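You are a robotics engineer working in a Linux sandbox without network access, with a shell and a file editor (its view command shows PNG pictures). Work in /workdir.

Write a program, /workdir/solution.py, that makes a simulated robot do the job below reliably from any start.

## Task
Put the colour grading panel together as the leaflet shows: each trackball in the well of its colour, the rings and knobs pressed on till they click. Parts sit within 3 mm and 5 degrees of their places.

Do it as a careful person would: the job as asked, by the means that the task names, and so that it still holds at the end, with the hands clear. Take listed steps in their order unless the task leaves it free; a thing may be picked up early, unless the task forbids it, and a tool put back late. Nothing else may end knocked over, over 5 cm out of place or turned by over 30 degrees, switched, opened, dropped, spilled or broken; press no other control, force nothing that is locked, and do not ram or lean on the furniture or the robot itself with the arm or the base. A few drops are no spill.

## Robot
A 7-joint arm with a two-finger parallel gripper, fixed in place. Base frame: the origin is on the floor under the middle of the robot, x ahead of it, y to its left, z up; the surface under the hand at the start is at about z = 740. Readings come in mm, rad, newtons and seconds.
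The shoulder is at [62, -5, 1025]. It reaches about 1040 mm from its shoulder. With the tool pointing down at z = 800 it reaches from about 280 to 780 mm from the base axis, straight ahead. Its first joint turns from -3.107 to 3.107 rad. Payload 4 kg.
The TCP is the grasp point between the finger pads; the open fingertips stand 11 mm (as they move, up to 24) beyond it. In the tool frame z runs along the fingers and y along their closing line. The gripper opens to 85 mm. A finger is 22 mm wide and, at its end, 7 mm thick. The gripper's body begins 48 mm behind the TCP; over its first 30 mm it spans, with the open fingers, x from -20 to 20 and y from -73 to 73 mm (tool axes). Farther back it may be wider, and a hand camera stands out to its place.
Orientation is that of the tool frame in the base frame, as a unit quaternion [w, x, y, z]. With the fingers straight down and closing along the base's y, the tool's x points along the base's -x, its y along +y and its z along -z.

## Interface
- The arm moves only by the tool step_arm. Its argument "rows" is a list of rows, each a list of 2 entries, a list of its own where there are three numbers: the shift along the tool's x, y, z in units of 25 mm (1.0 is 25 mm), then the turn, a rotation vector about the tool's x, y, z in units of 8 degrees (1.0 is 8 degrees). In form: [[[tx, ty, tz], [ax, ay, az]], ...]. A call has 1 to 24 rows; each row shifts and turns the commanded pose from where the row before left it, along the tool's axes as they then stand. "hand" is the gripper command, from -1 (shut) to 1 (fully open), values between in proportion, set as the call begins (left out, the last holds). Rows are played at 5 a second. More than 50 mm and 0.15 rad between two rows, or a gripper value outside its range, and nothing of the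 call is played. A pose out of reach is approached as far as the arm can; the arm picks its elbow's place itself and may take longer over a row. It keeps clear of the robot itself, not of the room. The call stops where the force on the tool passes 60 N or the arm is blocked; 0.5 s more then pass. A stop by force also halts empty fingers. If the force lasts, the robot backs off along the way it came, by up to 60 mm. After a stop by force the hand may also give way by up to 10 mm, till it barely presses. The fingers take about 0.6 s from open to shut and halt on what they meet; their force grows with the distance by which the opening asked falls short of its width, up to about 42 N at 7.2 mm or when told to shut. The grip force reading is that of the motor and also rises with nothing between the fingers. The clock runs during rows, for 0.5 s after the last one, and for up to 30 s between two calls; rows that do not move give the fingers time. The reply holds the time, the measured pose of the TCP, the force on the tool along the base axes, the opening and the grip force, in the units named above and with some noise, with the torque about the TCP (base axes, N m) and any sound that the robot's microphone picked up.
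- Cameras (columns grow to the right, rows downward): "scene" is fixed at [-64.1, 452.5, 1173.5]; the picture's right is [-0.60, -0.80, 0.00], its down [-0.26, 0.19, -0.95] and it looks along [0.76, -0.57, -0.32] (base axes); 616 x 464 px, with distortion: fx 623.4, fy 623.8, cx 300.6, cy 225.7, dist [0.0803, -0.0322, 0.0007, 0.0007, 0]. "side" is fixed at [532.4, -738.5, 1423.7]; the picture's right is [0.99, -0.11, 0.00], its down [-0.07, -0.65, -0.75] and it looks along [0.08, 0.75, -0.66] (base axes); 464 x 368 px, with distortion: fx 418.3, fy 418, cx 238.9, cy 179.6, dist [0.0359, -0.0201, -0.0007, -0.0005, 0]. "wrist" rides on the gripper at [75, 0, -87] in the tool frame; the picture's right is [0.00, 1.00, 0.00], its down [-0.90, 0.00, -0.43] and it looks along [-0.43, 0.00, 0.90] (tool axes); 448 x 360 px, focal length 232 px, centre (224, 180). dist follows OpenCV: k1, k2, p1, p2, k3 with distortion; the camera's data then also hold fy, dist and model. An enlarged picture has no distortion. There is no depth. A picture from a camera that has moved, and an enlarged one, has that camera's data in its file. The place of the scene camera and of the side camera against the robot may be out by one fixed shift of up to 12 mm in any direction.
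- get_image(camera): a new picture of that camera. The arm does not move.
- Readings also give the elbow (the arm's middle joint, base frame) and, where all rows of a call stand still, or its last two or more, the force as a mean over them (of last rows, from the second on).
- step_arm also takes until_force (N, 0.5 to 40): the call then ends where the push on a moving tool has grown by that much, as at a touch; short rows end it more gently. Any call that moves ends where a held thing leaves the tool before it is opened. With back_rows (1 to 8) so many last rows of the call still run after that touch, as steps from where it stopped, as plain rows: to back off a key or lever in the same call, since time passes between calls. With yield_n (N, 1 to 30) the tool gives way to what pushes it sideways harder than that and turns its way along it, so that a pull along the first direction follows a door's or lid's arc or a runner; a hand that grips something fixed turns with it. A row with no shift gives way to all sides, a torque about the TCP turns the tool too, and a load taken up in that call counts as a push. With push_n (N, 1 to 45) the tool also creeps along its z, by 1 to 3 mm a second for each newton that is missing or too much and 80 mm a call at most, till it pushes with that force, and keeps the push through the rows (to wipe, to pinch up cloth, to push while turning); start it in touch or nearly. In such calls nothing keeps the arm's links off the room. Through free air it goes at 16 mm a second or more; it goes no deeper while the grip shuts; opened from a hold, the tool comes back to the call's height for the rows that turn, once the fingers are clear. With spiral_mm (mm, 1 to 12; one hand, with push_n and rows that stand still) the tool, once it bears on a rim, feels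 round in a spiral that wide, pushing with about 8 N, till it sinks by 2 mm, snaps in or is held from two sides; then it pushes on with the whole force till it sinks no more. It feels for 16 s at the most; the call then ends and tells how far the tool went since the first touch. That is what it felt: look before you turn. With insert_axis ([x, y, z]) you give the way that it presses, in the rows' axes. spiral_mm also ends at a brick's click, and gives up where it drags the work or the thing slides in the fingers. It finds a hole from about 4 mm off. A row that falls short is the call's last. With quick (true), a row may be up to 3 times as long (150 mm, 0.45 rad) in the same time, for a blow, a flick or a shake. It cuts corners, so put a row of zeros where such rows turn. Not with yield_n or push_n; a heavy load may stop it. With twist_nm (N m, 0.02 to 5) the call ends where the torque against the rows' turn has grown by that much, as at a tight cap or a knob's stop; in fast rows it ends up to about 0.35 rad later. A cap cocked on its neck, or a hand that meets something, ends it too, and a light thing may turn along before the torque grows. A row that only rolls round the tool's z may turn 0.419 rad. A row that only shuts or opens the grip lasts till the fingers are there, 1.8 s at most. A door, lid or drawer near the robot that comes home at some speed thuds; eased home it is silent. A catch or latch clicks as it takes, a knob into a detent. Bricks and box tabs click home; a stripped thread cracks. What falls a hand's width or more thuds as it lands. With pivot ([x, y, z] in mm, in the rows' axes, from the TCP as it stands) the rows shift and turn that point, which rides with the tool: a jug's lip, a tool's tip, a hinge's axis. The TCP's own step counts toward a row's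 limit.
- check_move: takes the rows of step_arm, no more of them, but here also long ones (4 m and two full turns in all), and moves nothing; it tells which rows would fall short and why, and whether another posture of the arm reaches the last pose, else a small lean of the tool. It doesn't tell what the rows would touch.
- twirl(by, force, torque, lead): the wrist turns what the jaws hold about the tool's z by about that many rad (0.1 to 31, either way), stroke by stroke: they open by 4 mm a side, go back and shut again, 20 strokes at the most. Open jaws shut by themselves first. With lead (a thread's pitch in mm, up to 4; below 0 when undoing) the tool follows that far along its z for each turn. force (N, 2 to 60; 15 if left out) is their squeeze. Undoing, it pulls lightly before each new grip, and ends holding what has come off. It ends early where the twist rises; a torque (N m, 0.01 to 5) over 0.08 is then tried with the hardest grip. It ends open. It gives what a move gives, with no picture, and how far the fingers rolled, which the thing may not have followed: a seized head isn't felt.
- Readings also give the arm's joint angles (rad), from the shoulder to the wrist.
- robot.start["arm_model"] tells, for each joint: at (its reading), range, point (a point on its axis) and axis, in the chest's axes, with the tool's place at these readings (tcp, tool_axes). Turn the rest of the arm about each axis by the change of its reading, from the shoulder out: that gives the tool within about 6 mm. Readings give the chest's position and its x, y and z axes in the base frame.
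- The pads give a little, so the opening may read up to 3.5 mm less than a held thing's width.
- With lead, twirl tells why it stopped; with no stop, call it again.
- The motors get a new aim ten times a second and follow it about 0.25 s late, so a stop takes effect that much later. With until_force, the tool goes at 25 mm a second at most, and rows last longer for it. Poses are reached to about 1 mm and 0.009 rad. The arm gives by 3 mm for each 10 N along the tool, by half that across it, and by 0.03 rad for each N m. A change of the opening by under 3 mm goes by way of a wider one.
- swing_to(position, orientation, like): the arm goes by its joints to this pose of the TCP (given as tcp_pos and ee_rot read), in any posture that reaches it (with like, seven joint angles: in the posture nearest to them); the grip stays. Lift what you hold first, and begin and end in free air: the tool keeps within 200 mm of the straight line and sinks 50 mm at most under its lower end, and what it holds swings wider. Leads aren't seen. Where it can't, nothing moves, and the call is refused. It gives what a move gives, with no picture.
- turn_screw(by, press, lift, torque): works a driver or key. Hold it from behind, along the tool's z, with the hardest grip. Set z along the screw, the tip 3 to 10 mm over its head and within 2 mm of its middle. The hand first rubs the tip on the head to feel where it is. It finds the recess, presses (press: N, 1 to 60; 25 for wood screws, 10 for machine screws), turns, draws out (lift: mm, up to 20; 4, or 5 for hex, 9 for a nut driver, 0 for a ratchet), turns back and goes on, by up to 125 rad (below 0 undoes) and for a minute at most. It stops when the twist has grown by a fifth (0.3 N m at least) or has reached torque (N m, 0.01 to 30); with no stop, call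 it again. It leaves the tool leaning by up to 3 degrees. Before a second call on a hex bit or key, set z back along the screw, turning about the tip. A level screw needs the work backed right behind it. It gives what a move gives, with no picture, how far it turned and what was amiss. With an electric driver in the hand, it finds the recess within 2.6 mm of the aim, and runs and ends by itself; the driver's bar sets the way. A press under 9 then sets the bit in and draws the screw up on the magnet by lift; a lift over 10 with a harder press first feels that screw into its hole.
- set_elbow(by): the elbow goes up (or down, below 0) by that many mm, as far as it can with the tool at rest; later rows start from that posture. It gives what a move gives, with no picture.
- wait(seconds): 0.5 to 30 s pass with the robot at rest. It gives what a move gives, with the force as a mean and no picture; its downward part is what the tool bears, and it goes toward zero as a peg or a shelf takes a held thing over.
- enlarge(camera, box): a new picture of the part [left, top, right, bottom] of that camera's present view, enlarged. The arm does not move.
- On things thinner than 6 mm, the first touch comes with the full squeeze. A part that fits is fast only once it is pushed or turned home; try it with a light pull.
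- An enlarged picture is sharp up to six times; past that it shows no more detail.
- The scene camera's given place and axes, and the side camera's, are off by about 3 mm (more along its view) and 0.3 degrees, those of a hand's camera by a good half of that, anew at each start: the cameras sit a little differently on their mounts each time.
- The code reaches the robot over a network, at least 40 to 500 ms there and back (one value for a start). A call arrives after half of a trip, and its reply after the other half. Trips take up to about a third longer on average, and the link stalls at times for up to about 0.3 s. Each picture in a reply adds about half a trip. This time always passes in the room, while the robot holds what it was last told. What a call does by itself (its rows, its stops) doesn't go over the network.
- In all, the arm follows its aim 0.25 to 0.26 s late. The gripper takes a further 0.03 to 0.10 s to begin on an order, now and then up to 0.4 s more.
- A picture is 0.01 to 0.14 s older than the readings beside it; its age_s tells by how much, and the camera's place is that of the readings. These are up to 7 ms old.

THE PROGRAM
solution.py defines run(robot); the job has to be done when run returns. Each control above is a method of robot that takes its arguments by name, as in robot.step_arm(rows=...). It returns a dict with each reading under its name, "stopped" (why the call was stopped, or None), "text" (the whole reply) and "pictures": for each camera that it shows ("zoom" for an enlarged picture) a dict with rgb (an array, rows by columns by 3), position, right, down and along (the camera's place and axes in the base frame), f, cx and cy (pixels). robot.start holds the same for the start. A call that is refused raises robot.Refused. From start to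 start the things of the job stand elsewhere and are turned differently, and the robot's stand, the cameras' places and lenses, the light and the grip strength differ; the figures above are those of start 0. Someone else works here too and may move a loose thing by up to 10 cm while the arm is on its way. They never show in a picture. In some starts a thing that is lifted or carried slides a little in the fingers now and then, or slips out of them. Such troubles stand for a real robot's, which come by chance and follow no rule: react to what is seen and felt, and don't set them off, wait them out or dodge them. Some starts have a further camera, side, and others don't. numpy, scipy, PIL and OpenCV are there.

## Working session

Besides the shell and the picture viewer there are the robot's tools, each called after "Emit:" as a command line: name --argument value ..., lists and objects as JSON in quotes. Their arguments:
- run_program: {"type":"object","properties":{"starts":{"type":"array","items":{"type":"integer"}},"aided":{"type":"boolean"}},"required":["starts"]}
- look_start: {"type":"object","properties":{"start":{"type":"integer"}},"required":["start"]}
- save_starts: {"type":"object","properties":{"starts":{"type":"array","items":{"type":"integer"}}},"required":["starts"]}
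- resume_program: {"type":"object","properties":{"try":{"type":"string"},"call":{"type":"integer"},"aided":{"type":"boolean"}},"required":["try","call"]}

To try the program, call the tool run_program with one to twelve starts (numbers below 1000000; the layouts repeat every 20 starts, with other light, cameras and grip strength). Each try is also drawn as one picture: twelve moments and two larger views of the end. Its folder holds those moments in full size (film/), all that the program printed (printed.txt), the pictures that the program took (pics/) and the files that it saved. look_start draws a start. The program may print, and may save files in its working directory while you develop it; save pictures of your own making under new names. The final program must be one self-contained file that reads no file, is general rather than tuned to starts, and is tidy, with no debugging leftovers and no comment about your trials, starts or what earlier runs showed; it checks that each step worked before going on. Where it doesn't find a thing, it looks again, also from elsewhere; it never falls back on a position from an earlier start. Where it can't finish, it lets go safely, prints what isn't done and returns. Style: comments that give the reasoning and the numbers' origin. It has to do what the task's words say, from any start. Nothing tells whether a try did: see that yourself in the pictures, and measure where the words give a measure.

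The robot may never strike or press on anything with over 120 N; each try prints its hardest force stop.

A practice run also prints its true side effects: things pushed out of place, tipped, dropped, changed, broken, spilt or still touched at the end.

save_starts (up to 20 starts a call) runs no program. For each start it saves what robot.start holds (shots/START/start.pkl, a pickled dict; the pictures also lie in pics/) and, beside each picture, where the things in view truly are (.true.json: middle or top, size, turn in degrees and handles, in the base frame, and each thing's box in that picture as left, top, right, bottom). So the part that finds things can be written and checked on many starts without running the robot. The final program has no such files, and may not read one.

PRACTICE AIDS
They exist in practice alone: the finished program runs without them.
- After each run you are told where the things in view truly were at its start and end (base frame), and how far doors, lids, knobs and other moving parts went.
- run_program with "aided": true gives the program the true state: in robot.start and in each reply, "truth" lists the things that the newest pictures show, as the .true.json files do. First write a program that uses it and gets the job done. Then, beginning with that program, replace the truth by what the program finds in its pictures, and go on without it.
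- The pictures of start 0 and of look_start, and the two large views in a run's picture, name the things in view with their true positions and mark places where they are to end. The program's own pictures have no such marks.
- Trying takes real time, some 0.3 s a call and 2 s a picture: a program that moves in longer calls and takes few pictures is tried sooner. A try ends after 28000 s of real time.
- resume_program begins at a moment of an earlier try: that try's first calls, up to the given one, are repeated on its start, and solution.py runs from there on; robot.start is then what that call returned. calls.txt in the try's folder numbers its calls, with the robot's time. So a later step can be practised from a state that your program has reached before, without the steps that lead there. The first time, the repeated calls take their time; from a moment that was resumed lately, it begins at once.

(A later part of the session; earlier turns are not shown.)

Emit:
run_program --starts '[21,22,29,38,27,32]'

```text
start 21: the program ran to its end; ended at 516 s after 352 calls; force stops 0; side effects: none; picture: runs/015_start21/film.png
truly, at the start (base frame, mm): blue trackball middle [679.0, 203.0, 769.0], turned 20.0 degrees; green trackball middle [585.0, 291.0, 769.0], turned 157.0 degrees; red trackball middle [717.0, 292.0, 769.0], turned 7.0 degrees; trackball ring middle [558.0, -266.0, 758.0], turned -127.0 degrees; trackball ring middle [528.0, -141.0, 758.0], turned -65.0 degrees; trackball ring middle [709.0, -212.0, 758.0], turned -174.0 degrees; panel knob middle [648.0, -191.0, 760.0], turned -30.0 degrees; panel knob middle [800.0, 27.0, 749.0], turned 112.0 degrees; panel knob middle [481.0, -17.0, 749.0], turned 10.0 degrees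; panel knob middle [474.0, -212.0, 749.0], turned 13.0 degrees; panel parts board middle [640.0, 30.0, 761.0], turned -90.0 degrees; grading panel middle [685.0, 30.0, 771.0], turned -90.0 degrees
truly, at the end (base frame, mm): blue trackball middle [655.0, 115.0, 784.0], turned -40.0 degrees; green trackball middle [655.0, 31.0, 784.0], turned 127.0 degrees; red trackball middle [655.0, -55.0, 784.0], turned 40.0 degrees; trackball ring middle [655.0, -55.0, 786.0], turned -75.0 degrees; trackball ring middle [655.0, 115.0, 786.0], turned -35.0 degrees; trackball ring middle [655.0, 30.0, 786.0], turned -164.0 degrees; panel knob middle [727.0, -5.0, 790.0], turned -5.0 degrees; panel knob middle [727.0, 135.0, 790.0], turned 121.0 degrees; panel knob middle [727.0, 65.0, 790.0], turned 13.0 degrees; panel knob middle [727.0, -75.0, 790.0], turned 25.0 degrees; grading panel middle [685.0, 30.0, 771.0], turned -90.0 degrees; panel parts board middle [640.0, 30.0, 761.0], turned -90.0 degrees; grading panel leaflet middle [968.0, 93.0, 873.0], turned -85.0 degrees
[85] Trying again: the blue ball slipped out.
[131] Trying again: the green ball slipped out.
[188] Trying again: the red ball slipped out.
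[285] Trying again: the ring slipped out.
[372] Trying again: the knob slipped out.
[425] Trying again: the knob slipped out.
[475] Trying again: the knob slipped out.
[513] The panel is together.

start 22: the program ran to its end; ended at 724 s after 352 calls; force stops 0; side effects: none; picture: runs/015_start22/film.png
truly, at the start (base frame, mm): blue trackball middle [223.0, 529.0, 758.0], turned 6.0 degrees; green trackball middle [291.0, 627.0, 769.0], turned 134.0 degrees; red trackball middle [568.0, 433.0, 758.0], turned -102.0 degrees; trackball ring middle [287.0, 210.0, 758.0], turned 148.0 degrees; trackball ring middle [496.0, 82.0, 758.0], turned -100.0 degrees; trackball ring middle [267.0, 77.0, 755.0], turned -106.0 degrees; panel knob middle [360.0, 636.0, 760.0], turned -174.0 degrees; panel knob middle [523.0, 549.0, 760.0], turned -32.0 degrees; panel knob middle [311.0, 288.0, 760.0], turned -87.0 degrees; panel knob middle [296.0, 514.0, 760.0], turned -43.0 degrees; grading panel middle [435.0, 380.0, 771.0], turned -90.0 degrees; red t-shirt middle [594.0, -189.0, 774.0]
truly, at the end (base frame, mm): blue trackball middle [404.0, 465.0, 784.0], turned 51.0 degrees; green trackball middle [405.0, 380.0, 784.0], turned 119.0 degrees; red trackball middle [405.0, 295.0, 784.0], turned 160.0 degrees; trackball ring middle [405.0, 380.0, 786.0], turned 154.0 degrees; trackball ring middle [405.0, 295.0, 786.0], turned -71.0 degrees; trackball ring middle [267.0, 77.0, 755.0], turned -106.0 degrees; panel knob middle [477.0, 415.0, 790.0], turned 156.0 degrees; panel knob middle [496.0, 512.0, 788.0], turned -28.0 degrees; panel knob middle [477.0, 345.0, 790.0], turned -154.0 degrees; panel knob middle [477.0, 485.0, 790.0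], turned -58.0 degrees; grading panel middle [435.0, 380.0, 771.0], turned -90.0 degrees; panel parts board middle [390.0, 380.0, 761.0], turned -90.0 degrees; grading panel leaflet middle [724.0, 442.0, 873.0], turned -95.0 degrees
[92] Trying again: the blue ball slipped out.
[102] Trying again: there is no safe grip on the blue ball.
[118] Trying again: there is no safe grip on the blue ball.
[133] Trying again: there is no safe grip on the blue ball.
[148] Trying again: there is no safe grip on the blue ball.
[164] Trying again: there is no safe grip on the blue ball.
[180] Trying again: there is no safe grip on the blue ball.
[195] Trying again: there is no safe grip on the blue ball.
[210] Trying again: there is no safe grip on the blue ball.
[226] Trying again: there is no safe grip on the blue ball.
[240] Trying again: there is no safe grip on the blue ball.
[254] Trying again: there is no safe grip on the blue ball.
[307] Trying again: the red ball slipped out.
[348] Trying again: the ring slipped out.
[435] Trying again: the knob slipped out.
[508] Trying again: the knob slipped out.
[691] Giving up: no knob is to be seen.
[722] Not done: blue ball, ring, knob

start 29: the program ran to its end; ended at 489 s after 308 calls; force stops 0; side effects: none; picture: runs/015_start29/film.png
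truly, at the start (base frame, mm): blue trackball middle [471.0, 310.0, 769.0], turned -172.0 degrees; green trackball middle [533.0, 284.0, 769.0], turned -54.0 degrees; red trackball middle [701.0, 272.0, 758.0], turned 65.0 degrees; trackball ring middle [416.0, -174.0, 758.0], turned 3.0 degrees; trackball ring middle [540.0, -180.0, 758.0], turned 90.0 degrees; trackball ring middle [631.0, -226.0, 758.0], turned -61.0 degrees; panel knob middle [655.0, 201.0, 760.0], turned 33.0 degrees; panel knob middle [450.0, 101.0, 760.0], turned 94.0 degrees; panel knob middle [713.0, 195.0, 749.0], turned 152.0 degrees; panel knob middle [727.0, 76.0, 749.0], turned -47.0 degrees; grading panel middle [585.0, 30.0, 771.0], turned -90.0 degrees; panel parts board middle [540.0, 30.0, 761.0], turned -90.0 degrees
truly, at the end (base frame, mm): blue trackball middle [555.0, 115.0, 784.0], turned 158.0 degrees; green trackball middle [554.0, 30.0, 784.0], turned -124.0 degrees; red trackball middle [555.0, -54.0, 784.0], turned 31.0 degrees; trackball ring middle [555.0, 30.0, 786.0], turned 50.0 degrees; trackball ring middle [555.0, 115.0, 786.0], turned 120.0 degrees; trackball ring middle [555.0, -55.0, 786.0], turned -51.0 degrees; panel knob middle [627.0, 135.0, 790.0], turned 44.0 degrees; panel knob middle [627.0, -5.0, 790.0], turned 92.0 degrees; panel knob middle [627.0, -75.0, 790.0], turned 114.0 degrees; panel knob middle [627.0, 65.0, 790.0], turned -57.0 degrees; grading panel middle [585.0, 30.0, 771.0], turned -90.0 degrees; panel parts board middle [540.0, 30.0, 761.0], turned -90.0 degrees; grading panel leaflet middle [876.0, 14.0, 873.0], turned -89.0 degrees
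[148] Trying again: the red ball slipped out.
[215] Trying again: the ring slipped out.
[240] Trying again: the ring slipped out.
[384] Trying again: the knob slipped out.
[445] Trying again: the knob slipped out.
[485] The panel is together.

start 38: the program ran to its end; ended at 522 s after 326 calls; force stops 0; side effects: none; picture: runs/015_start38/film.png
truly, at the start (base frame, mm): blue trackball middle [664.0, 135.0, 769.0], turned -83.0 degrees; green trackball middle [478.0, 146.0, 769.0], turned -109.0 degrees; red trackball middle [709.0, 14.0, 758.0], turned 149.0 degrees; trackball ring middle [407.0, -279.0, 758.0], turned 90.0 degrees; trackball ring middle [441.0, -167.0, 758.0], turned -91.0 degrees; trackball ring middle [612.0, -418.0, 758.0], turned -94.0 degrees; panel knob middle [402.0, 105.0, 760.0], turned 25.0 degrees; panel knob middle [412.0, -105.0, 760.0], turned 35.0 degrees; panel knob middle [642.0, -360.0, 760.0], turned 37.0 degrees; panel knob middle [729.0, -264.0, 749.0], turned -81.0 degrees; grading panel middle [585.0, -120.0, 771.0], turned -90.0 degrees; panel parts board middle [540.0, -120.0, 761.0], turned -90.0 degrees
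truly, at the end (base frame, mm): blue trackball middle [555.0, -35.0, 784.0], turned -83.0 degrees; green trackball middle [555.0, -119.0, 784.0], turned -137.0 degrees; red trackball middle [555.0, -204.0, 784.0], turned 97.0 degrees; trackball ring middle [555.0, -120.0, 786.0], turned 110.0 degrees; trackball ring middle [555.0, -35.0, 786.0], turned -42.0 degrees; trackball ring middle [555.0, -205.0, 786.0], turned -110.0 degrees; panel knob middle [627.0, -225.0, 790.0], turned -4.0 degrees; panel knob middle [627.0, -15.0, 790.0], turned 56.0 degrees; panel knob middle [627.0, -155.0, 790.0], turned 61.0 degrees; panel knob middle [627.0, -85.0, 790.0], turned -69.0 degrees; grading panel middle [585.0, -120.0, 771.0], turned -90.0 degrees; panel parts board middle [540.0, -120.0, 761.0], turned -90.0 degrees; grading panel leaflet middle [878.0, -99.0, 873.0], turned -97.0 degrees
[170] Trying again: the ring slipped out.
[192] Trying again: the ring slipped out.
[247] Trying again: the ring slipped out.
[311] Trying again: the ring slipped out.
[398] Trying again: the knob slipped out.
[480] Trying again: the knob slipped out.
[518] The panel is together.

start 27: the program ran to its end; ended at 681 s after 362 calls; force stops 0; side effects: none; picture: runs/015_start27/film.png
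truly, at the start (base frame, mm): blue trackball middle [470.0, -40.0, 769.0], turned 158.0 degrees; green trackball middle [510.0, -107.0, 769.0], turned 92.0 degrees; red trackball middle [763.0, -212.0, 758.0], turned -46.0 degrees; trackball ring middle [434.0, -138.0, 754.0], turned -17.0 degrees; trackball ring middle [466.0, -416.0, 756.0], turned -20.0 degrees; trackball ring middle [580.0, -377.0, 758.0], turned -91.0 degrees; panel knob middle [524.0, -58.0, 760.0], turned 44.0 degrees; panel knob middle [746.0, 31.0, 749.0], turned -56.0 degrees; panel knob middle [528.0, 153.0, 760.0], turned 109.0 degrees; panel knob middle [511.0, -288.0, 760.0], turned -29.0 degrees; panel parts board middle [590.0, -120.0, 761.0], turned -90.0 degrees; grading panel middle [635.0, -120.0, 771.0], turned -90.0 degrees
truly, at the end (base frame, mm): blue trackball middle [605.0, -35.0, 784.0], turned 121.0 degrees; green trackball middle [605.0, -120.0, 784.0], turned 72.0 degrees; red trackball middle [605.0, -205.0, 784.0], turned -55.0 degrees; trackball ring middle [605.0, -120.0, 786.0], turned 24.0 degrees; trackball ring middle [465.0, -416.0, 756.0], turned -20.0 degrees; trackball ring middle [605.0, -205.0, 786.0], turned -31.0 degrees; panel knob middle [677.0, -85.0, 790.0], turned 1.0 degrees; panel knob middle [677.0, -15.0, 790.0], turned -55.0 degrees; panel knob middle [677.0, -225.0, 790.0], turned 69.0 degrees; panel knob middle [677.0, -155.0, 790.0], turned -10.0 degrees; grading panel middle [635.0, -120.0, 771.0], turned -90.0 degrees; panel parts board middle [590.0, -120.0, 761.0], turned -90.0 degrees; grading panel leaflet middle [926.0, -109.0, 873.0], turned -93.0 degrees
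[90] Trying again: the blue ball slipped out.
[106] Trying again: there is no safe grip on the blue ball.
[122] Trying again: there is no safe grip on the blue ball.
[138] Trying again: there is no safe grip on the blue ball.
[155] Trying again: there is no safe grip on the blue ball.
[172] Trying again: there is no safe grip on the blue ball.
[188] Trying again: there is no safe grip on the blue ball.
[204] Trying again: there is no safe grip on the blue ball.
[218] Trying again: there is no safe grip on the blue ball.
[232] Trying again: there is no safe grip on the blue ball.
[250] Trying again: there is no safe grip on the blue ball.
[264] Trying again: there is no safe grip on the blue ball.
[316] Trying again: the red ball slipped out.
[365] Trying again: the ring slipped out.
[389] Trying again: the ring slipped out.
[482] Trying again: the knob slipped out.
[509] Trying again: the fingers missed the knob.
[575] Trying again: the knob slipped out.
[677] Not done: blue ball, ring

start 32: the program ran to its end; ended at 833 s after 380 calls; force stops 0; side effects: none; picture: runs/015_start32/film.png
truly, at the start (base frame, mm): blue trackball middle [529.0, -9.0, 758.0], turned -77.0 degrees; green trackball middle [558.0, -222.0, 769.0], turned 152.0 degrees; red trackball middle [711.0, 146.0, 769.0], turned 180.0 degrees; trackball ring middle [585.0, -416.0, 758.0], turned -75.0 degrees; trackball ring middle [770.0, -416.0, 758.0], turned 1.0 degrees; trackball ring middle [847.0, -328.0, 754.0], turned 159.0 degrees; panel knob middle [615.0, -265.0, 760.0], turned 40.0 degrees; panel knob middle [587.0, -158.0, 760.0], turned -67.0 degrees; panel knob middle [571.0, 143.0, 760.0], turned -80.0 degrees; panel knob middle [766.0, 83.0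, 760.0], turned 141.0 degrees
truly, at the end (base frame, mm): blue trackball middle [705.0, -35.0, 784.0], turned -77.0 degrees; green trackball middle [705.0, -120.0, 784.0], turned 159.0 degrees; red trackball middle [705.0, -205.0, 784.0], turned 107.0 degrees; trackball ring middle [705.0, -120.0, 786.0], turned -44.0 degrees; trackball ring middle [705.0, -35.0, 786.0], turned 79.0 degrees; trackball ring middle [779.0, -319.0, 758.0], turned 179.0 degrees; panel knob middle [777.0, -85.0, 790.0], turned 61.0 degrees; panel knob middle [777.0, -15.0, 790.0], turned -47.0 degrees; panel knob middle [741.0, -103.0, 788.0], turned -108.0 degrees; panel knob middle [777.0, -225.0, 790.0], turned 113.0 degrees; grading panel middle [735.0, -120.0, 771.0], turned -90.0 degrees; panel parts board middle [690.0, -120.0, 761.0], turned -90.0 degrees; grading panel leaflet middle [985.0, -48.0, 873.0], turned -83.0 degrees
[112] Trying again: the green ball slipped out.
[169] Trying again: the red ball slipped out.
[182] Trying again: there is no safe grip on the red ball.
[196] Trying again: there is no safe grip on the red ball.
[210] Trying again: there is no safe grip on the red ball.
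[224] Trying again: there is no safe grip on the red ball.
[237] Trying again: there is no safe grip on the red ball.
[251] Trying again: there is no safe grip on the red ball.
[263] Trying again: there is no safe grip on the red ball.
[275] Trying again: there is no safe grip on the red ball.
[287] Trying again: there is no safe grip on the red ball.
[300] Trying again: there is no safe grip on the red ball.
[312] Trying again: there is no safe grip on the red ball.
[359] Trying again: the ring slipped out.
[457] Trying again: the knob slipped out.
[569] Trying again: the knob slipped out.
[650] Giving up: no knob is to be seen.
[780] Trying again: the knob is no longer where it was.
[831] Not done: red ball, ring, knob
```

```bash
cd /workdir; for k in 22 27 32; do echo "== $k"; grep -A12 "^FAULT.*ball" runs/015_start$k/log.txt | grep -E "FAULT|^loose|look_at|^ ->|^plan" | cut -c1-330; done; grep -h "^FAULT" runs/015_start*/log.txt | wc -l
```

```text
== 22
FAULT blue ball at [-30.7  84.4  55.4]
loose green ball[-145.   247.2  -10. ] t0 h0 s0.68; red ball[132.   53.3 -21. ] t0 h0 s0.67; ring[  61.  -297.8  -21.2] t0 h-99 s0.80; ring[-168.3 -302.8  -23.9] t17 h-107 s0.79; ring[-148.1 -169.7  -21.3] t0 h100 s0.78; knob[ 87.5 169.  -19.5] t0 h162 s0.90; knob[-74.8 256.1 -19.5] t0 h-160 s0.86; knob[-139.   133.7  -19.5] t0 
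plan 25.0 5.8s
FAULT red ball at [  5.3 -55.6  65. ]
loose ring[  60.9 -297.8  -21.2] t0 h-99 s0.80; ring[-168.4 -302.5  -23.9] t17 h-107 s0.79; ring[-148.1 -169.4  -21.2] t0 h100 s0.78; knob[ 88.  169.  -19.5] t0 h162 s0.90; knob[-74.3 256.3 -19.5] t0 h-160 s0.86; knob[-138.6  133.9  -19.5] t0 h28 s0.85; knob[-123.8  -91.7  -19.5] t0 h140 s0.84; blue ball[-29.4  85.4   5. ] t0 h0
plan 0.0 held[ 0.   0.  14.6] lean0.0 roll0.0 s0.00 slack 7 slide [0. 0. 0.] pick [  2.7 -57.3  32.6] goal red ball[-30.  -85.   16.5] t0 h0 s0.00 0.1s
== 27
FAULT blue ball at [-28.9  85.2  63.4]
loose green ball[-124.6   12.9  -10. ] t0 h0 s0.79; red ball[127.5 -92.5 -21. ] t0 h0 s0.73; ring[ -55.  -256.7  -21.2] t0 h-160 s0.89; ring[-169.8 -296.3  -23.4] t19 h-119 s0.83; ring[-201.6  -18.   -25.3] t14 h-180 s0.75; knob[-106.8  272.9  -19.5] t0 h-140 s0.98; knob[-124.2 -167.8  -19.5] t0 h98 s0.98; knob[-111.    62.   -1
plan 0.0 held[ 0.   0.  14.6] lean0.0 roll0.0 s0.00 slack 7 slide [0. 0. 0.] pick [-29.6  84.5  32.6] goal blue ball[-30.   85.   16.5] t0 h0 s0.00 0.1s
FAULT red ball at [  9.3 -86.4  66.9]
loose ring[ -55.1 -256.6  -21.2] t0 h-160 s0.89; ring[-169.9 -296.2  -23.4] t19 h-119 s0.83; ring[-201.7  -17.9  -25.3] t14 h-180 s0.75; knob[-106.8  272.9  -19.5] t0 h-140 s0.98; knob[-124.3 -167.7  -19.5] t0 h98 s0.98; knob[-111.    62.1  -19.5] t0 h-42 s0.98; knob[110.9 151.1 -30.5] t0 h-143 s0.94; blue ball[-29.4  84.9   5. 
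plan 0.0 held[ 0.   0.  14.6] lean0.0 roll0.0 s0.00 slack 7 slide [0. 0. 0.] pick [  8.7 -85.8  32.6] goal red ball[-30.  -85.   16.5] t0 h0 s0.00 0.1s
== 32
FAULT green ball at [-68.7 -26.6  63.8]
loose red ball[-23.6 266.7 -10. ] t0 h0 s0.77; ring[-149.5 -296.4  -21.3] t0 h-62 s0.84; ring[ 112.4 -208.3  -25.3] t14 h-0 s0.82; ring[  35.3 -296.4  -21.3] t0 h-108 s0.79; knob[-119.5 -145.5  -19.5] t0 h162 s0.91; knob[-147.9  -38.7  -19.5] t0 h53 s0.89; knob[-163.9  262.9  -19.5] t0 h44 s0.86; knob[ 31.7 202.8 -19.5] t0 h-96 
plan 0.0 held[ 0.   0.  14.6] lean0.0 roll0.0 s0.00 slack 7 slide [0. 0. 0.] pick [-69.1 -25.9  32.6] goal green ball[-30.    0.   16.5] t0 h0 s0.00 0.3s
FAULT red ball at [-30.9 -84.8  64.7]
loose ring[-149.1 -296.1  -21.3] t0 h-62 s0.84; ring[ 112.7 -207.8  -25.3] t14 h-0 s0.82; ring[  35.7 -296.   -21.3] t0 h-108 s0.79; knob[-119.4 -145.3  -19.5] t0 h162 s0.91; knob[-147.8  -38.4  -19.5] t0 h53 s0.89; knob[-164.3  263.2  -19.5] t0 h44 s0.86; knob[ 31.4 203.3 -19.5] t0 h-96 s0.74; red ball[-29.4 -84.9  18. ] t0 h0 
plan 0.0 held[ 0.   0.  14.6] lean0.0 roll0.0 s0.00 slack 7 slide [0. 0. 0.] pick [-29.6 -84.8  32.6] goal red ball[-30.  -85.   16.5] t0 h0 s0.00 0.2s
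30
```

```bash
cd /workdir && for k in 22 32; do echo "== $k"; awk '/^FAULT knob/{c=14} c-->0' runs/015_start$k/log.txt | grep -E "FAULT|^loose|look_at|^ ->|^plan|pic|PRINT" | cut -c1-250; done
```

```text
== 22
FAULT knob at [ 54.9 122.6  61.2]
  #217 pic 56
loose ring[-168.3 -303.   -23.9] t17 h-107 s0.79; knob[-74.6 255.8 -19.5] t0 h-160 s0.86; knob[-138.8  133.4  -19.5] t0 h28 s0.85; knob[-123.9  -92.2  -19.5] t0 h140 s0.84; blue ball[-29.6  84.9   5. ] t0 h0 s0.88
  #219 pic 57
loose ring[-168.3 -303.   -23.9] t17 h-107 s0.79; knob[-74.6 255.8 -19.5] t0 h-160 s0.86; knob[-138.8  133.4  -19.5] t0 h28 s0.85; knob[-123.9  -92.2  -19.5] t0 h140 s0.84; blue ball[-29.6  84.9   5. ] t0 h0 s0.88
PRINT Trying again: the knob slipped out.
  #222 pic 58
FAULT knob at [-29.4 -20.7  60.7]
  #256 pic 63
loose ring[-167.7 -303.2  -23.9] t17 h-107 s0.79; knob[-74.5 255.7 -19.5] t0 h-160 s0.86; blue ball[-29.3  84.9   5. ] t0 h0 s0.88; knob[-26.2 -45.8  10.2] t90 h-89 s0.77
PRINT Trying again: the knob slipped out.
  #259 pic 64
look_at knob[-26.7 -45.2  10.2] t90 h-89 s0.77
== 32
FAULT knob at [ 29.3 202.4  37.6]
  #233 pic 58
loose knob[-119.4 -145.5  -19.5] t0 h162 s0.91; knob[-147.8  -38.6  -19.5] t0 h53 s0.89; knob[-164.1  263.   -19.5] t0 h44 s0.86; red ball[-29.4 -85.4   5. ] t0 h0 s1.02; ring[  45.3 -198.1  -21.3] t0 h0 s0.76
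  #235 pic 59
loose knob[-119.4 -145.5  -19.5] t0 h162 s0.91; knob[-147.8  -38.6  -19.5] t0 h53 s0.89; knob[-164.1  263.   -19.5] t0 h44 s0.86; red ball[-29.4 -85.4   5. ] t0 h0 s1.02; ring[  45.3 -198.1  -21.3] t0 h0 s0.76
PRINT Trying again: the knob slipped out.
  #238 pic 60
FAULT knob at [ 5.7 20.4 62.6]
  #290 pic 68
loose red ball[-29.8 -85.5   5. ] t0 h0 s1.02; ring[  44.9 -198.2  -21.3] t0 h0 s0.76
  #292 pic 69
loose red ball[-29.8 -85.5   5. ] t0 h0 s1.02; ring[  44.9 -198.2  -21.3] t0 h0 s0.76
PRINT Trying again: the knob slipped out.
  #295 pic 70
```

```bash
cd /workdir && ls && wc -l src/*.py && cat build.py && cat src/a_geom.py src/b_arm.py
```

```text
base.py
build.py
cal.pkl
collect.py
dev.py
e1.py
e2.py
e3.py
e4.py
e5.py
e6.py
e7.py
lay.py
mont.py
pics
rep.py
runs
shots
solution.py
src
start0
t_cal.py
t_close.py
t_dbg.py
t_dbg2.py
t_find.py
t_fing.py
t_geom.py
t_hint.py
t_moves.py
t_plan.py
t_prof.py
t_rest.py
t_shift.py
t_show.py
v
vis.py
z_dev.py
  104 src/a_geom.py
  125 src/b_arm.py
  157 src/c_pic.py
  112 src/d_panel.py
  278 src/e_part.py
  210 src/f_plan.py
   46 src/g_eye.py
  398 src/h_job.py
 1430 total
import glob,sys
s=''.join(open(f).read() for f in sorted(glob.glob('/workdir/src/*.py')))
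if 'dev' in sys.argv: s+=open('/workdir/z_dev.py').read()
if 'faults' in sys.argv: s=s.replace('FAULTS = False','FAULTS = 0.6')
open('/workdir/solution.py','w').write(s); compile(s,'solution.py','exec'); print(len(s.splitlines()),'lines')
import itertools
from collections import namedtuple
from dataclasses import dataclass, field, replace
from functools import cached_property, lru_cache

import cv2
import numpy as np
from scipy import ndimage
from scipy.spatial.transform import Rotation

UP = np.array([0.0, 0.0, 1.0])
COLOURS = ("red", "green", "blue")


# ---------------------------------------------------------------- geometry

def vec(*values):
    return np.array(values, float)


def unit(v):
    return v / np.maximum(np.linalg.norm(v, axis=-1, keepdims=True), 1e-9)


def turn(rotvec):
    return Rotation.from_rotvec(rotvec).as_matrix()


def turn_of(matrix):
    return Rotation.from_matrix(matrix).as_rotvec()


def about_z(degrees):
    return turn(np.multiply.outer(np.radians(degrees), UP))


def dot(a, b):
    return (a * b).sum(-1)


def length(v):
    return np.linalg.norm(v, axis=-1)


def angle(a, b):
    return np.degrees(np.arccos(np.clip(dot(unit(a), unit(b)), -1, 1)))


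def wrap(degrees):
    return (degrees + 180) % 360 - 180


def heading(v):
    return np.degrees(np.arctan2(v[..., 1], v[..., 0]))


def yaw_of(axes):
    """The tool's heading, taken from its closing line, which stays near level at any lean."""
    return heading(np.cross(UP, axes[..., 1]))


def tilt_to(axis):
    """The shortest rotation that takes the vertical to this axis, or to each of several."""
    across = unit(np.cross(UP, axis) + [1e-8, 0, 0])
    return turn(across * np.arccos(np.clip(axis[..., 2:], -1, 1)))


def frame(z, y):
    """Axes with this z, and their y as near to this one as can be."""
    x = unit(np.cross(y, z))
    return np.stack([x, np.cross(z, x), z], 1)


def corner(a, b):
    """The distance from a solid's edge, given the distances from the two faces that meet there."""
    return np.hypot(np.maximum(a, 0), np.maximum(b, 0)) + np.minimum(np.maximum(a, b), 0)


def spokes(count):
    """Level unit vectors, evenly spread."""
    turns = np.arange(count) * 2 * np.pi / count
    return np.stack([np.cos(turns), np.sin(turns), np.zeros(count)], 1)


def attitude(yaw, lean=0.0):
    """Tool axes: fingers down, the camera toward `yaw`, the fingertips swung by `lean` that way."""
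    return about_z(yaw) @ turn(vec(0, -np.radians(lean), 0)) @ np.diag([1.0, -1.0, -1.0])


def tip_reach(opening):
    """How far the fingertips stand beyond the TCP.

    The pads swing on 57 mm parallelogram links; the offsets make this 10.5 mm when open
    and 24.4 mm when shut, the range that the robot's description gives.
    """
    return np.sqrt(57.15 ** 2 - (opening / 2 - 4.9) ** 2) - 32.5


class Trouble(Exception):
    """A step did not go as planned; the caller may look again and retry."""


class Hopeless(Trouble):
    """Trying again would not help."""


# ---------------------------------------------------------------- the arm

STILL = [[0, 0, 0], [0, 0, 0]]


class Arm:
    """Moves in base coordinates. Rows add to the commanded pose, so that pose is tracked as `aim`."""

    def __init__(self, robot):
        self.robot, self.clicks = robot, 0
        self.read(robot.start)
        self.resume()
        model = robot.start["arm_model"]
        joints = np.array(model["point"])
        self.shoulder = joints[1] + robot.start["chest position"]
        self.upper = np.linalg.norm(joints[3] - joints[1])
        self.fore = np.linalg.norm(joints[5] - joints[3])
        self.hand = np.linalg.norm(model["tcp"] - joints[5])

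    def read(self, reply):
        self.reply = reply
        self.pos = vec(*reply["tcp_pos"])
        self.axes = Rotation.from_quat(np.roll(reply["ee_rot"], -1)).as_matrix()
        self.opening = reply["gripper_width"]
        self.force = vec(*reply.get("mean force", reply["force"]))
        self.clicks += any(word in str(reply.get("heard")) for word in ("snap", "click"))

    def resume(self):
        """After a stop the robot goes on from where it is."""
        self.aim, self.aim_axes = self.pos.copy(), self.axes.copy()

    def bearing(self, point):
        return heading(point - self.shoulder)

    def ease(self, pos, axes):
        """How far the elbow-up posture is inside its limits at this pose; below 0 it is outside.

        The unit is about 30 mm of stretch or 15 degrees of a wrist joint. The wrist is also kept
        from straightening, where joints 5 and 7 would spin and the elbow would wander.
        """
        arm = pos - self.hand * axes[..., 2] - self.shoulder
        span, side = length(arm), unit(np.cross(UP, arm))
        cosine = np.clip((self.fore ** 2 + span ** 2 - self.upper ** 2) / (2 * self.fore * span), -1, 1)[..., None]
        forearm = cosine * unit(arm) + np.sqrt(1 - cosine ** 2) * np.cross(side, unit(arm))
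        hinge, bend = np.cross(forearm, axes[..., 2]), angle(forearm, axes[..., 2])
        return np.min([(self.upper + self.fore - 8 - span) / 30, (span - 258) / 30, (bend - 10) / 15, (112 - bend) / 15,
                       (110 - angle(hinge, side)) / 15, (155 - angle(hinge, -axes[..., 1])) / 15], 0)

    def swing(self, pos, axes):
        """Go to a pose in free air by the joints, ending elbow up with the wrist joints mid-range."""
        like = [float(np.radians(self.bearing(pos))), 0.5, 0, 1.4, 0, 1.2, 0]
        quat = np.roll(Rotation.from_matrix(axes).as_quat(), 1)
        try:
            self.read(self.robot.swing_to(position=pos.tolist(), orientation=quat.tolist(), like=like))
        except self.robot.Refused as refusal:
            raise Trouble(f"the arm cannot swing there: {refusal}") from None
        self.resume()

    def way(self, start, end, step):
        """Positions and axes from start to end. The yaw goes the way round that keeps joint 7 off its stop."""
        (p0, r0), (p1, r1) = start, end
        yaw0, yaw1 = (self.bearing(p) + wrap(yaw_of(r) - self.bearing(p)) for p, r in (start, end))
        rest = turn_of(r0.T @ about_z(yaw0 - yaw1) @ r1)
        # A row may turn by 0.15 rad at most.
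        count = int(max(1, np.ceil(length(p1 - p0) / step), np.ceil((np.radians(abs(yaw1 - yaw0)) + length(rest)) / 0.14)))
        shares = np.arange(1, count + 1) / count
        return p0 + np.outer(shares, p1 - p0), about_z(shares * (yaw1 - yaw0)) @ r0 @ turn(np.outer(shares, rest))

    def follow(self, *legs, rest=0, opening=None, **options):
        """Play legs of (position, axes, mm per row). Returns False if the arm stopped on the way."""
        poses = [(self.aim, self.aim_axes)]
        for pos, axes, step in legs:
            poses += zip(*self.way(poses[-1], (pos, axes), step))
        poses += [poses[-1]] * rest
        rows = [[(r0.T @ (p1 - p0) / 25).tolist(), (np.degrees(turn_of(r0.T @ r1)) / 8).tolist()]
                for (p0, r0), (p1, r1) in zip(poses, poses[1:])]
        if opening is not None:
            options["hand"] = float(np.clip(opening / 42.5 - 1, -1, 1))
        for first in range(0, len(rows), 24):
            self.read(self.robot.step_arm(rows=rows[first:first + 24], **options))
            if self.reply["stopped"] or "out of reach" in self.reply["text"]:
                self.resume()
                if "on the row's line" in str(self.reply["stopped"]):
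                    (start, _), (end, self.aim_axes) = poses[0], poses[-1]
                    self.aim = start + unit(end - start) * dot(self.pos - start, unit(end - start))
                return False
        self.aim, self.aim_axes = poses[-1]
        if np.linalg.norm(poses[-1][0] - poses[0][0]) > 40:
            # The true commanded pose drifts from the tracked one. Friction errors average out
            # over long moves, so a share of what is left after each is put down to drift.
            self.aim = self.aim + 0.4 * (self.pos - self.aim)
            self.aim_axes = turn(0.5 * turn_of(self.axes @ self.aim_axes.T)) @ self.aim_axes
        return True

    def shift(self, by, step, **options):
        return self.follow((self.aim + by, self.aim_axes, step), **options)

    def grip(self, opening):
        self.follow(rest=2, opening=opening)

    def lower(self, goal, point, heights, force):
        """Bring the tool's `point` down over `goal`, height by height. Returns False at a touch.

        Joint friction holds the tool up to 2 mm to one side, and to the same side for as long as it
        keeps sinking. So each stage takes out what the one before has left.
        """
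        for height in heights:
            miss = goal + height * UP - self.pos - self.axes @ point
            if not self.shift(miss * [0.8, 0.8, 1], 5 if height >= 0 else 1.5, until_force=force):
                return False
        return True

    def settle(self, goal):
        """Nudge the TCP to within 0.8 mm of `goal`, unless something is in the way."""
        for _ in range(3):
            if length(goal - self.pos) < 0.8 or not self.shift(0.75 * (goal - self.pos), 3, until_force=4):
                return

    def feel(self, push):
        """Press down and feel round in a spiral till the held part sinks in."""
        self.read(self.robot.step_arm(rows=[STILL] * 3, push_n=push, spiral_mm=4,
                                      insert_axis=(self.aim_axes.T @ -UP).tolist()))
        self.resume()
```

```bash
cd /workdir && cat src/c_pic.py src/d_panel.py
```

```text
# ---------------------------------------------------------------- pictures

# A run of edge points of a model. `image` names what shows the edge best; `sign` is 1 where that
# image rises toward `outward`, -1 where it falls and 0 where it may do either (bare metal).
Stroke = namedtuple("Stroke", "image sign points outward along seen")


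class Picture:
    """A picture with its camera. `fix` is a shift and a turn of the camera in its own axes."""

    def __init__(self, data, fix):
        self.data = data
        self.size = vec(*data["rgb"].shape[1::-1])
        self.given_axes = turn(turn_of(np.stack([data["right"], data["down"], data["along"]], 1)))
        self.hidden = np.zeros(data["rgb"].shape[:2], np.float32)
        self.fields = {}
        self.adjust(fix)

    def adjust(self, fix):
        self.eye = self.data["position"] + self.given_axes @ fix[:3]
        self.axes = self.given_axes @ turn(fix[3:])

    @cached_property
    def images(self):
        """Log colour, which turns light and shade into offsets, and what is derived from it.

        The 10 keeps the grain of black in check. A tint is the lead of one channel over both others.
        """
        log = np.log(self.data["rgb"].astype(np.float32) + 10)
        log -= np.median((log - log.mean(2, keepdims=True))[::4, ::4], axis=(0, 1))
        tints = {name: log[..., i] - np.delete(log, i, 2).max(2) for i, name in enumerate(COLOURS)}
        return {"colour": log, "grey": log.mean(2), "vivid": log.max(2) - log.min(2), **tints}

    def project(self, points):
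        seen = (points - self.eye) @ self.axes
        return self.data["f"] * seen[..., :2] / np.maximum(seen[..., 2:], 1.0) + [self.data["cx"], self.data["cy"]]

    def scale(self, point):
        """Pixels per mm at this point."""
        return self.data["f"] / max((point - self.eye) @ self.axes[:, 2], 1.0)

    def sample(self, image, pixels):
        grid = (pixels.reshape(-1, pixels.shape[-2], 2) - 0.5).astype(np.float32)
        values = cv2.remap(image, grid, None, cv2.INTER_LINEAR, borderMode=cv2.BORDER_REPLICATE)
        return values.reshape(pixels.shape[:-1] + image.shape[2:])

    def shows(self, pixels):
        inside = ((pixels > 2) & (pixels < self.size - 2)).all(-1)
        return inside & (self.sample(self.hidden, pixels) < 0.5)

    def hide(self, solids):
        """Mark what these convex solids, each given by points on it, cover."""
        for points in solids:
            hull = cv2.convexHull(np.clip(self.project(points), -9000, 9000).astype(np.int32))
            cv2.fillConvexPoly(self.hidden, hull, 1.0)

    def flatten(self, name, grid):
        """An image as seen from straight above on a level grid of points, and where that is valid."""
        pixels = self.project(grid)
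        coarse = np.linalg.norm(grid[0, 1] - grid[0, 0]) * self.scale(grid.mean((0, 1)))
        image = cv2.GaussianBlur(self.images[name], (0, 0), 0.4 * np.clip(coarse, 1, 8))
        return self.sample(image, pixels), self.shows(pixels)

    def normals(self, stroke):
        """The pixels of a stroke, and the unit normals there that point to its outward side."""
        pixels = self.project(stroke.points)
        normal = unit(self.project(stroke.points + 0.1 * stroke.along) - pixels)[..., ::-1] * [1, -1]
        side = dot(self.project(stroke.points + 0.1 * stroke.outward) - pixels, normal)
        return pixels, normal * np.where(side < 0, -1, 1)[..., None]

    def agreement(self, strokes, blur):
        """How well the picture's edges run along the strokes (1 at best), for one pose or many."""
        total = count = 0
        for stroke in strokes:
            key = stroke.image, blur
            if key not in self.fields:
                self.fields[key] = directions(self.images[stroke.image], blur, FAINT[stroke.image] / blur)
            pixels, normal = self.normals(stroke)
            gx, gy, cos2, sin2 = np.moveaxis(self.sample(self.fields[key], pixels), -1, 0)
            nx, ny = np.moveaxis(normal, -1, 0)
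            fit = stroke.sign * (gx * nx + gy * ny) if stroke.sign else cos2 * (nx**2 - ny**2) + 2 * sin2 * nx * ny
            # What is out of sight counts as a poor match, so that half a thing cannot win.
            total = total + (stroke.seen * np.where(self.shows(pixels), fit, 0.25)).sum(-1)
            count = count + stroke.seen.sum(-1)
        return total / np.maximum(count, 1)

    def edges(self, stroke, reach):
        """The strongest edge within `reach` px across the stroke: pixels, normals and weights."""
        pixels, normals = self.normals(stroke)
        steps = np.arange(-np.ceil(reach) - 1, np.ceil(reach) + 1.1, 0.5)
        lines = pixels[:, None] + steps[:, None] * normals[:, None]
        along = normals[:, None, ::-1] * [1, -1]
        values = sum(self.sample(self.images[stroke.image], lines + k * along) for k in (-1, 0, 1)) / 3
        slope = ndimage.gaussian_filter1d(values.reshape(*lines.shape[:2], -1), 1.6, 1, 1, mode="nearest")
        slope = stroke.sign * slope.mean(2) if stroke.sign else np.sqrt((slope ** 2).mean(2))
        peak = (slope[:, 1:-1] > slope[:, :-2]) & (slope[:, 1:-1] >= slope[:, 2:])
        best = 1 + np.argmax(peak * slope[:, 1:-1] * np.exp(-0.5 * (steps[1:-1] / reach) ** 2), 1)
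        low, mid, high = (slope[np.arange(len(best)), best + k] for k in (-1, 0, 1))
        offset = steps[best] + 0.25 * np.clip((high - low) / np.maximum(2 * mid - low - high, 1e-9), -1, 1)
        found = pixels + offset[:, None] * normals
        weight = np.clip(mid / FAINT[stroke.image] - 0.2, 0, 1) * peak.any(1)
        return found, normals, weight * stroke.seen * self.shows(found)


# The slope per pixel under which an edge counts as faint. Bare metal can all but match the board,
# so "colour" is set just over the grain; black plastic and paint always stand out well.
FAINT = {"colour": 0.012, "grey": 0.04, "vivid": 0.03, **dict.fromkeys(COLOURS, 0.04)}


def directions(image, blur, faint):
    """Per pixel the direction of the slope, and that direction doubled, which drops its sign."""
    smooth = cv2.GaussianBlur(image, (0, 0), blur).reshape(*image.shape[:2], -1)
    gy, gx = np.gradient(smooth, axis=(0, 1))
    power = (gx ** 2 + gy ** 2).mean(2) + faint ** 2
    return np.stack([gx.mean(2) / np.sqrt(power), gy.mean(2) / np.sqrt(power),
                     (gx ** 2 - gy ** 2).mean(2) / power, (2 * gx * gy).mean(2) / power], -1).astype(np.float32)


def refine(pictures, outline, spread, reaches, near=1.0):
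    """Fit a model to the edges near it. outline(x, picture) gives its strokes; x starts at zero.

    `spread` is how far each entry of x may plausibly go. Returns x and the share of the
    outline that then lies within `near` px of an edge.
    """
    def misses(x):
        return np.concatenate([dot(picture.project(stroke.points) - found, normals)
                               for picture, seen in zip(pictures, edges)
                               for stroke, (found, normals, _) in zip(outline(x, picture), seen)])

    x = np.zeros(len(spread))
    for reach in reaches:
        edges = [[picture.edges(stroke, reach) for stroke in outline(x, picture)] for picture in pictures]
        weights = np.concatenate([weight for seen in edges for _, _, weight in seen])
        miss = misses(x)
        slopes = np.stack([(misses(x + 1e-3 * step) - miss) / 1e-3 for step in np.diag(spread)], 1)
        move = np.zeros(len(x))
        for width in reach * vec(1, 0.5, 0.3, 0.2, 0.2):
            trust = weights / (1 + ((miss + slopes @ move) / width) ** 2)
            move = -np.linalg.solve(slopes.T * trust @ slopes + np.eye(len(x)), slopes.T * trust @ miss + x / spread)
        x = x + move * spread
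    shown = sum((stroke.seen & picture.shows(picture.project(stroke.points))).sum()
                for picture in pictures for stroke in outline(x, picture))
    return x, ((np.abs(misses(x)) < near) & (weights > 0.2)).sum() / max(shown, 20)


def level_grid(centre, half, cell):
    """Points on a level square around `centre`; the first index runs along x, the second along y."""
    ticks = np.arange(-half, half + cell / 2, cell)
    return centre + np.stack([*np.meshgrid(ticks, ticks, indexing="ij"), np.zeros((len(ticks),) * 2)], -1)


def peaks(score, floor, apart, most):
    """Indices of the highest local maxima above `floor`, best first."""
    found = np.argwhere((score == ndimage.maximum_filter(score, apart)) & (score > floor))
    return [tuple(i) for i in sorted(found, key=lambda i: -score[tuple(i)])[:most]]


# ---------------------------------------------------------------- the panel

# The kit's dimensions in mm, measured from pictures. The panel's frame has its origin in the middle
# of its top face, x from the wells toward the knob shafts and z up.
PANEL = vec(80, 135)
BOARD_MIDDLE, BOARD = vec(-45, 0), vec(140, 300)
BOARD_Z, TABLE_Z = -28.0, -39.0
WELLS = [vec(-30, y, 0) for y in (85, 0, -85)]
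SHAFTS = [vec(42, y, 0) for y in (105, 35, -35, -105)]
BAR_X, BAR = -74.5, vec(3.3, 22.2)
LINE_X, LINE = 13.5, vec(0.6, 125)
COLLAR_TOP, SHAFT_TOP = 4.5, 12.0
TABLE_GUESS = 740.0


def rectangle(middle, half, pitch):
    """Points along the sides of a level rectangle, clear of its corners, and their outward normals."""
    points, outward = [], []
    for i, side in itertools.product((0, 1), (-1, 1)):
        normal, along = side * np.eye(3)[i], np.eye(3)[1 - i]
        for t in np.linspace(-0.85, 0.85, int(2 * half[1 - i] / pitch)):
            points.append(vec(*middle, 0) + half[i] * normal + t * half[1 - i] * along)
            outward.append(normal)
    return np.array(points), np.array(outward)


PANEL_EDGES = [("colour", 0, *rectangle((0, 0), PANEL, 4)), ("grey", -1, *rectangle((LINE_X, 0), LINE, 4))] + [
    ("vivid", -1, *rectangle((BAR_X, well[1]), BAR, 2)) for well in WELLS]


@dataclass
class Panel:
    """Where the panel stands. It is loose, so `first` keeps the pose that the board's layout goes by."""
    origin: np.ndarray
    yaw: float
    first: "Panel" = None

    @property
    def board(self):
        return self.first or self

    @cached_property
    def axes(self):
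        return about_z(self.yaw)

    def world(self, local):
        return self.origin + local @ self.axes.T

    def local(self, world):
        return (world - self.origin) @ self.axes

    def moved(self, by):
        return Panel(self.origin + by[:3], self.yaw + by[3], self.first)

    def outline(self):
        return [Stroke(image, sign, self.world(points), outward @ self.axes.T,
                       np.cross(UP, outward) @ self.axes.T, np.ones(len(points), bool))
                for image, sign, points, outward in PANEL_EDGES]

    def colours(self, pictures):
        """Each well's colour, read from the bar in front of it."""
        tints = np.zeros((3, 3))
        for picture, (i, well) in itertools.product(pictures, enumerate(WELLS)):
            pixels = picture.project(self.world(vec(BAR_X, well[1], 0) + np.outer(np.arange(-18, 19), [0, 1, 0])))
            tints[i] += [picture.sample(picture.images[name], pixels) @ picture.shows(pixels) for name in COLOURS]
        order = max(itertools.permutations(range(3)), key=lambda order: tints[range(3), order].sum())
        return [COLOURS[i] for i in order]


def spot_panel(picture):
    """Search a picture from above for the dark face with its three colour bars, at every yaw."""
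    cell, height = 3.0, TABLE_GUESS - TABLE_Z
    ahead = picture.axes[:, 2]
    grid = level_grid(picture.eye + ahead * (height - picture.eye[2]) / ahead[2], 540, cell)
    vivid, shown = picture.flatten("vivid", grid)
    thin = np.ones((5, 5), np.uint8)
    stripes = np.minimum(cv2.morphologyEx(vivid, cv2.MORPH_TOPHAT, thin) / 0.3, 1) * shown
    light = picture.flatten("grey", grid)[0]
    best = (-np.inf, None)
    for yaw in range(0, 360, 3):
        x, y, _ = np.moveaxis(level_grid(vec(0, 0, 0), 174, cell) @ about_z(yaw), -1, 0)
        bars = (np.abs(x - BAR_X) < 4) & (np.abs(np.abs(np.abs(y) - 42.5) - 42.5) < BAR[1])
        gaps = (np.abs(x - BAR_X) < 4) & (np.abs(np.abs(y) - 42.5) < 12)
        beyond = np.maximum(np.abs(x) - PANEL[0], np.abs(y) - PANEL[1])
        inner, outer = (beyond < 0) & (beyond > -12), (beyond > 0) & (beyond < 12)
        colour, step = (cv2.filter2D(image, -1, np.float32(plus / plus.sum() - minus / minus.sum()))
                        for image, plus, minus in ((stripes, bars, gaps), (light, outer, inner)))
        score = np.minimum(colour, 2 * step) + 0.3 * (colour + step)
        at = np.unravel_index(np.argmax(score), score.shape)
        if score[at] > best[0]:
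            best = (score[at], Panel(grid[at], yaw))
    return best


def track(panel, picture, doubt):
    """Refit the panel's pose, known to about `doubt` mm. Returns it and the share of its edges found."""
    reach = doubt * picture.scale(panel.origin)
    x, support = refine([picture], lambda x, _: panel.moved(x).outline(),
                        vec(doubt, doubt, 1e-3 if panel.first else doubt, doubt / 4), np.geomspace(reach, 1.5, 5))
    return panel.moved(x), support


def calibrate(panel, pictures):
    """Fit the panel's pose and the hand camera's mounting error together to views from all sides."""
    def outline(x, picture):
        picture.adjust(x[4:])
        return panel.moved(x).outline()

    x, support = refine(pictures, outline, vec(20, 20, 20, 5, 5, 5, 5, 0.01, 0.01, 0.01), (10, 6, 3, 2, 1.5))
    return panel.moved(x), x[4:], support
```

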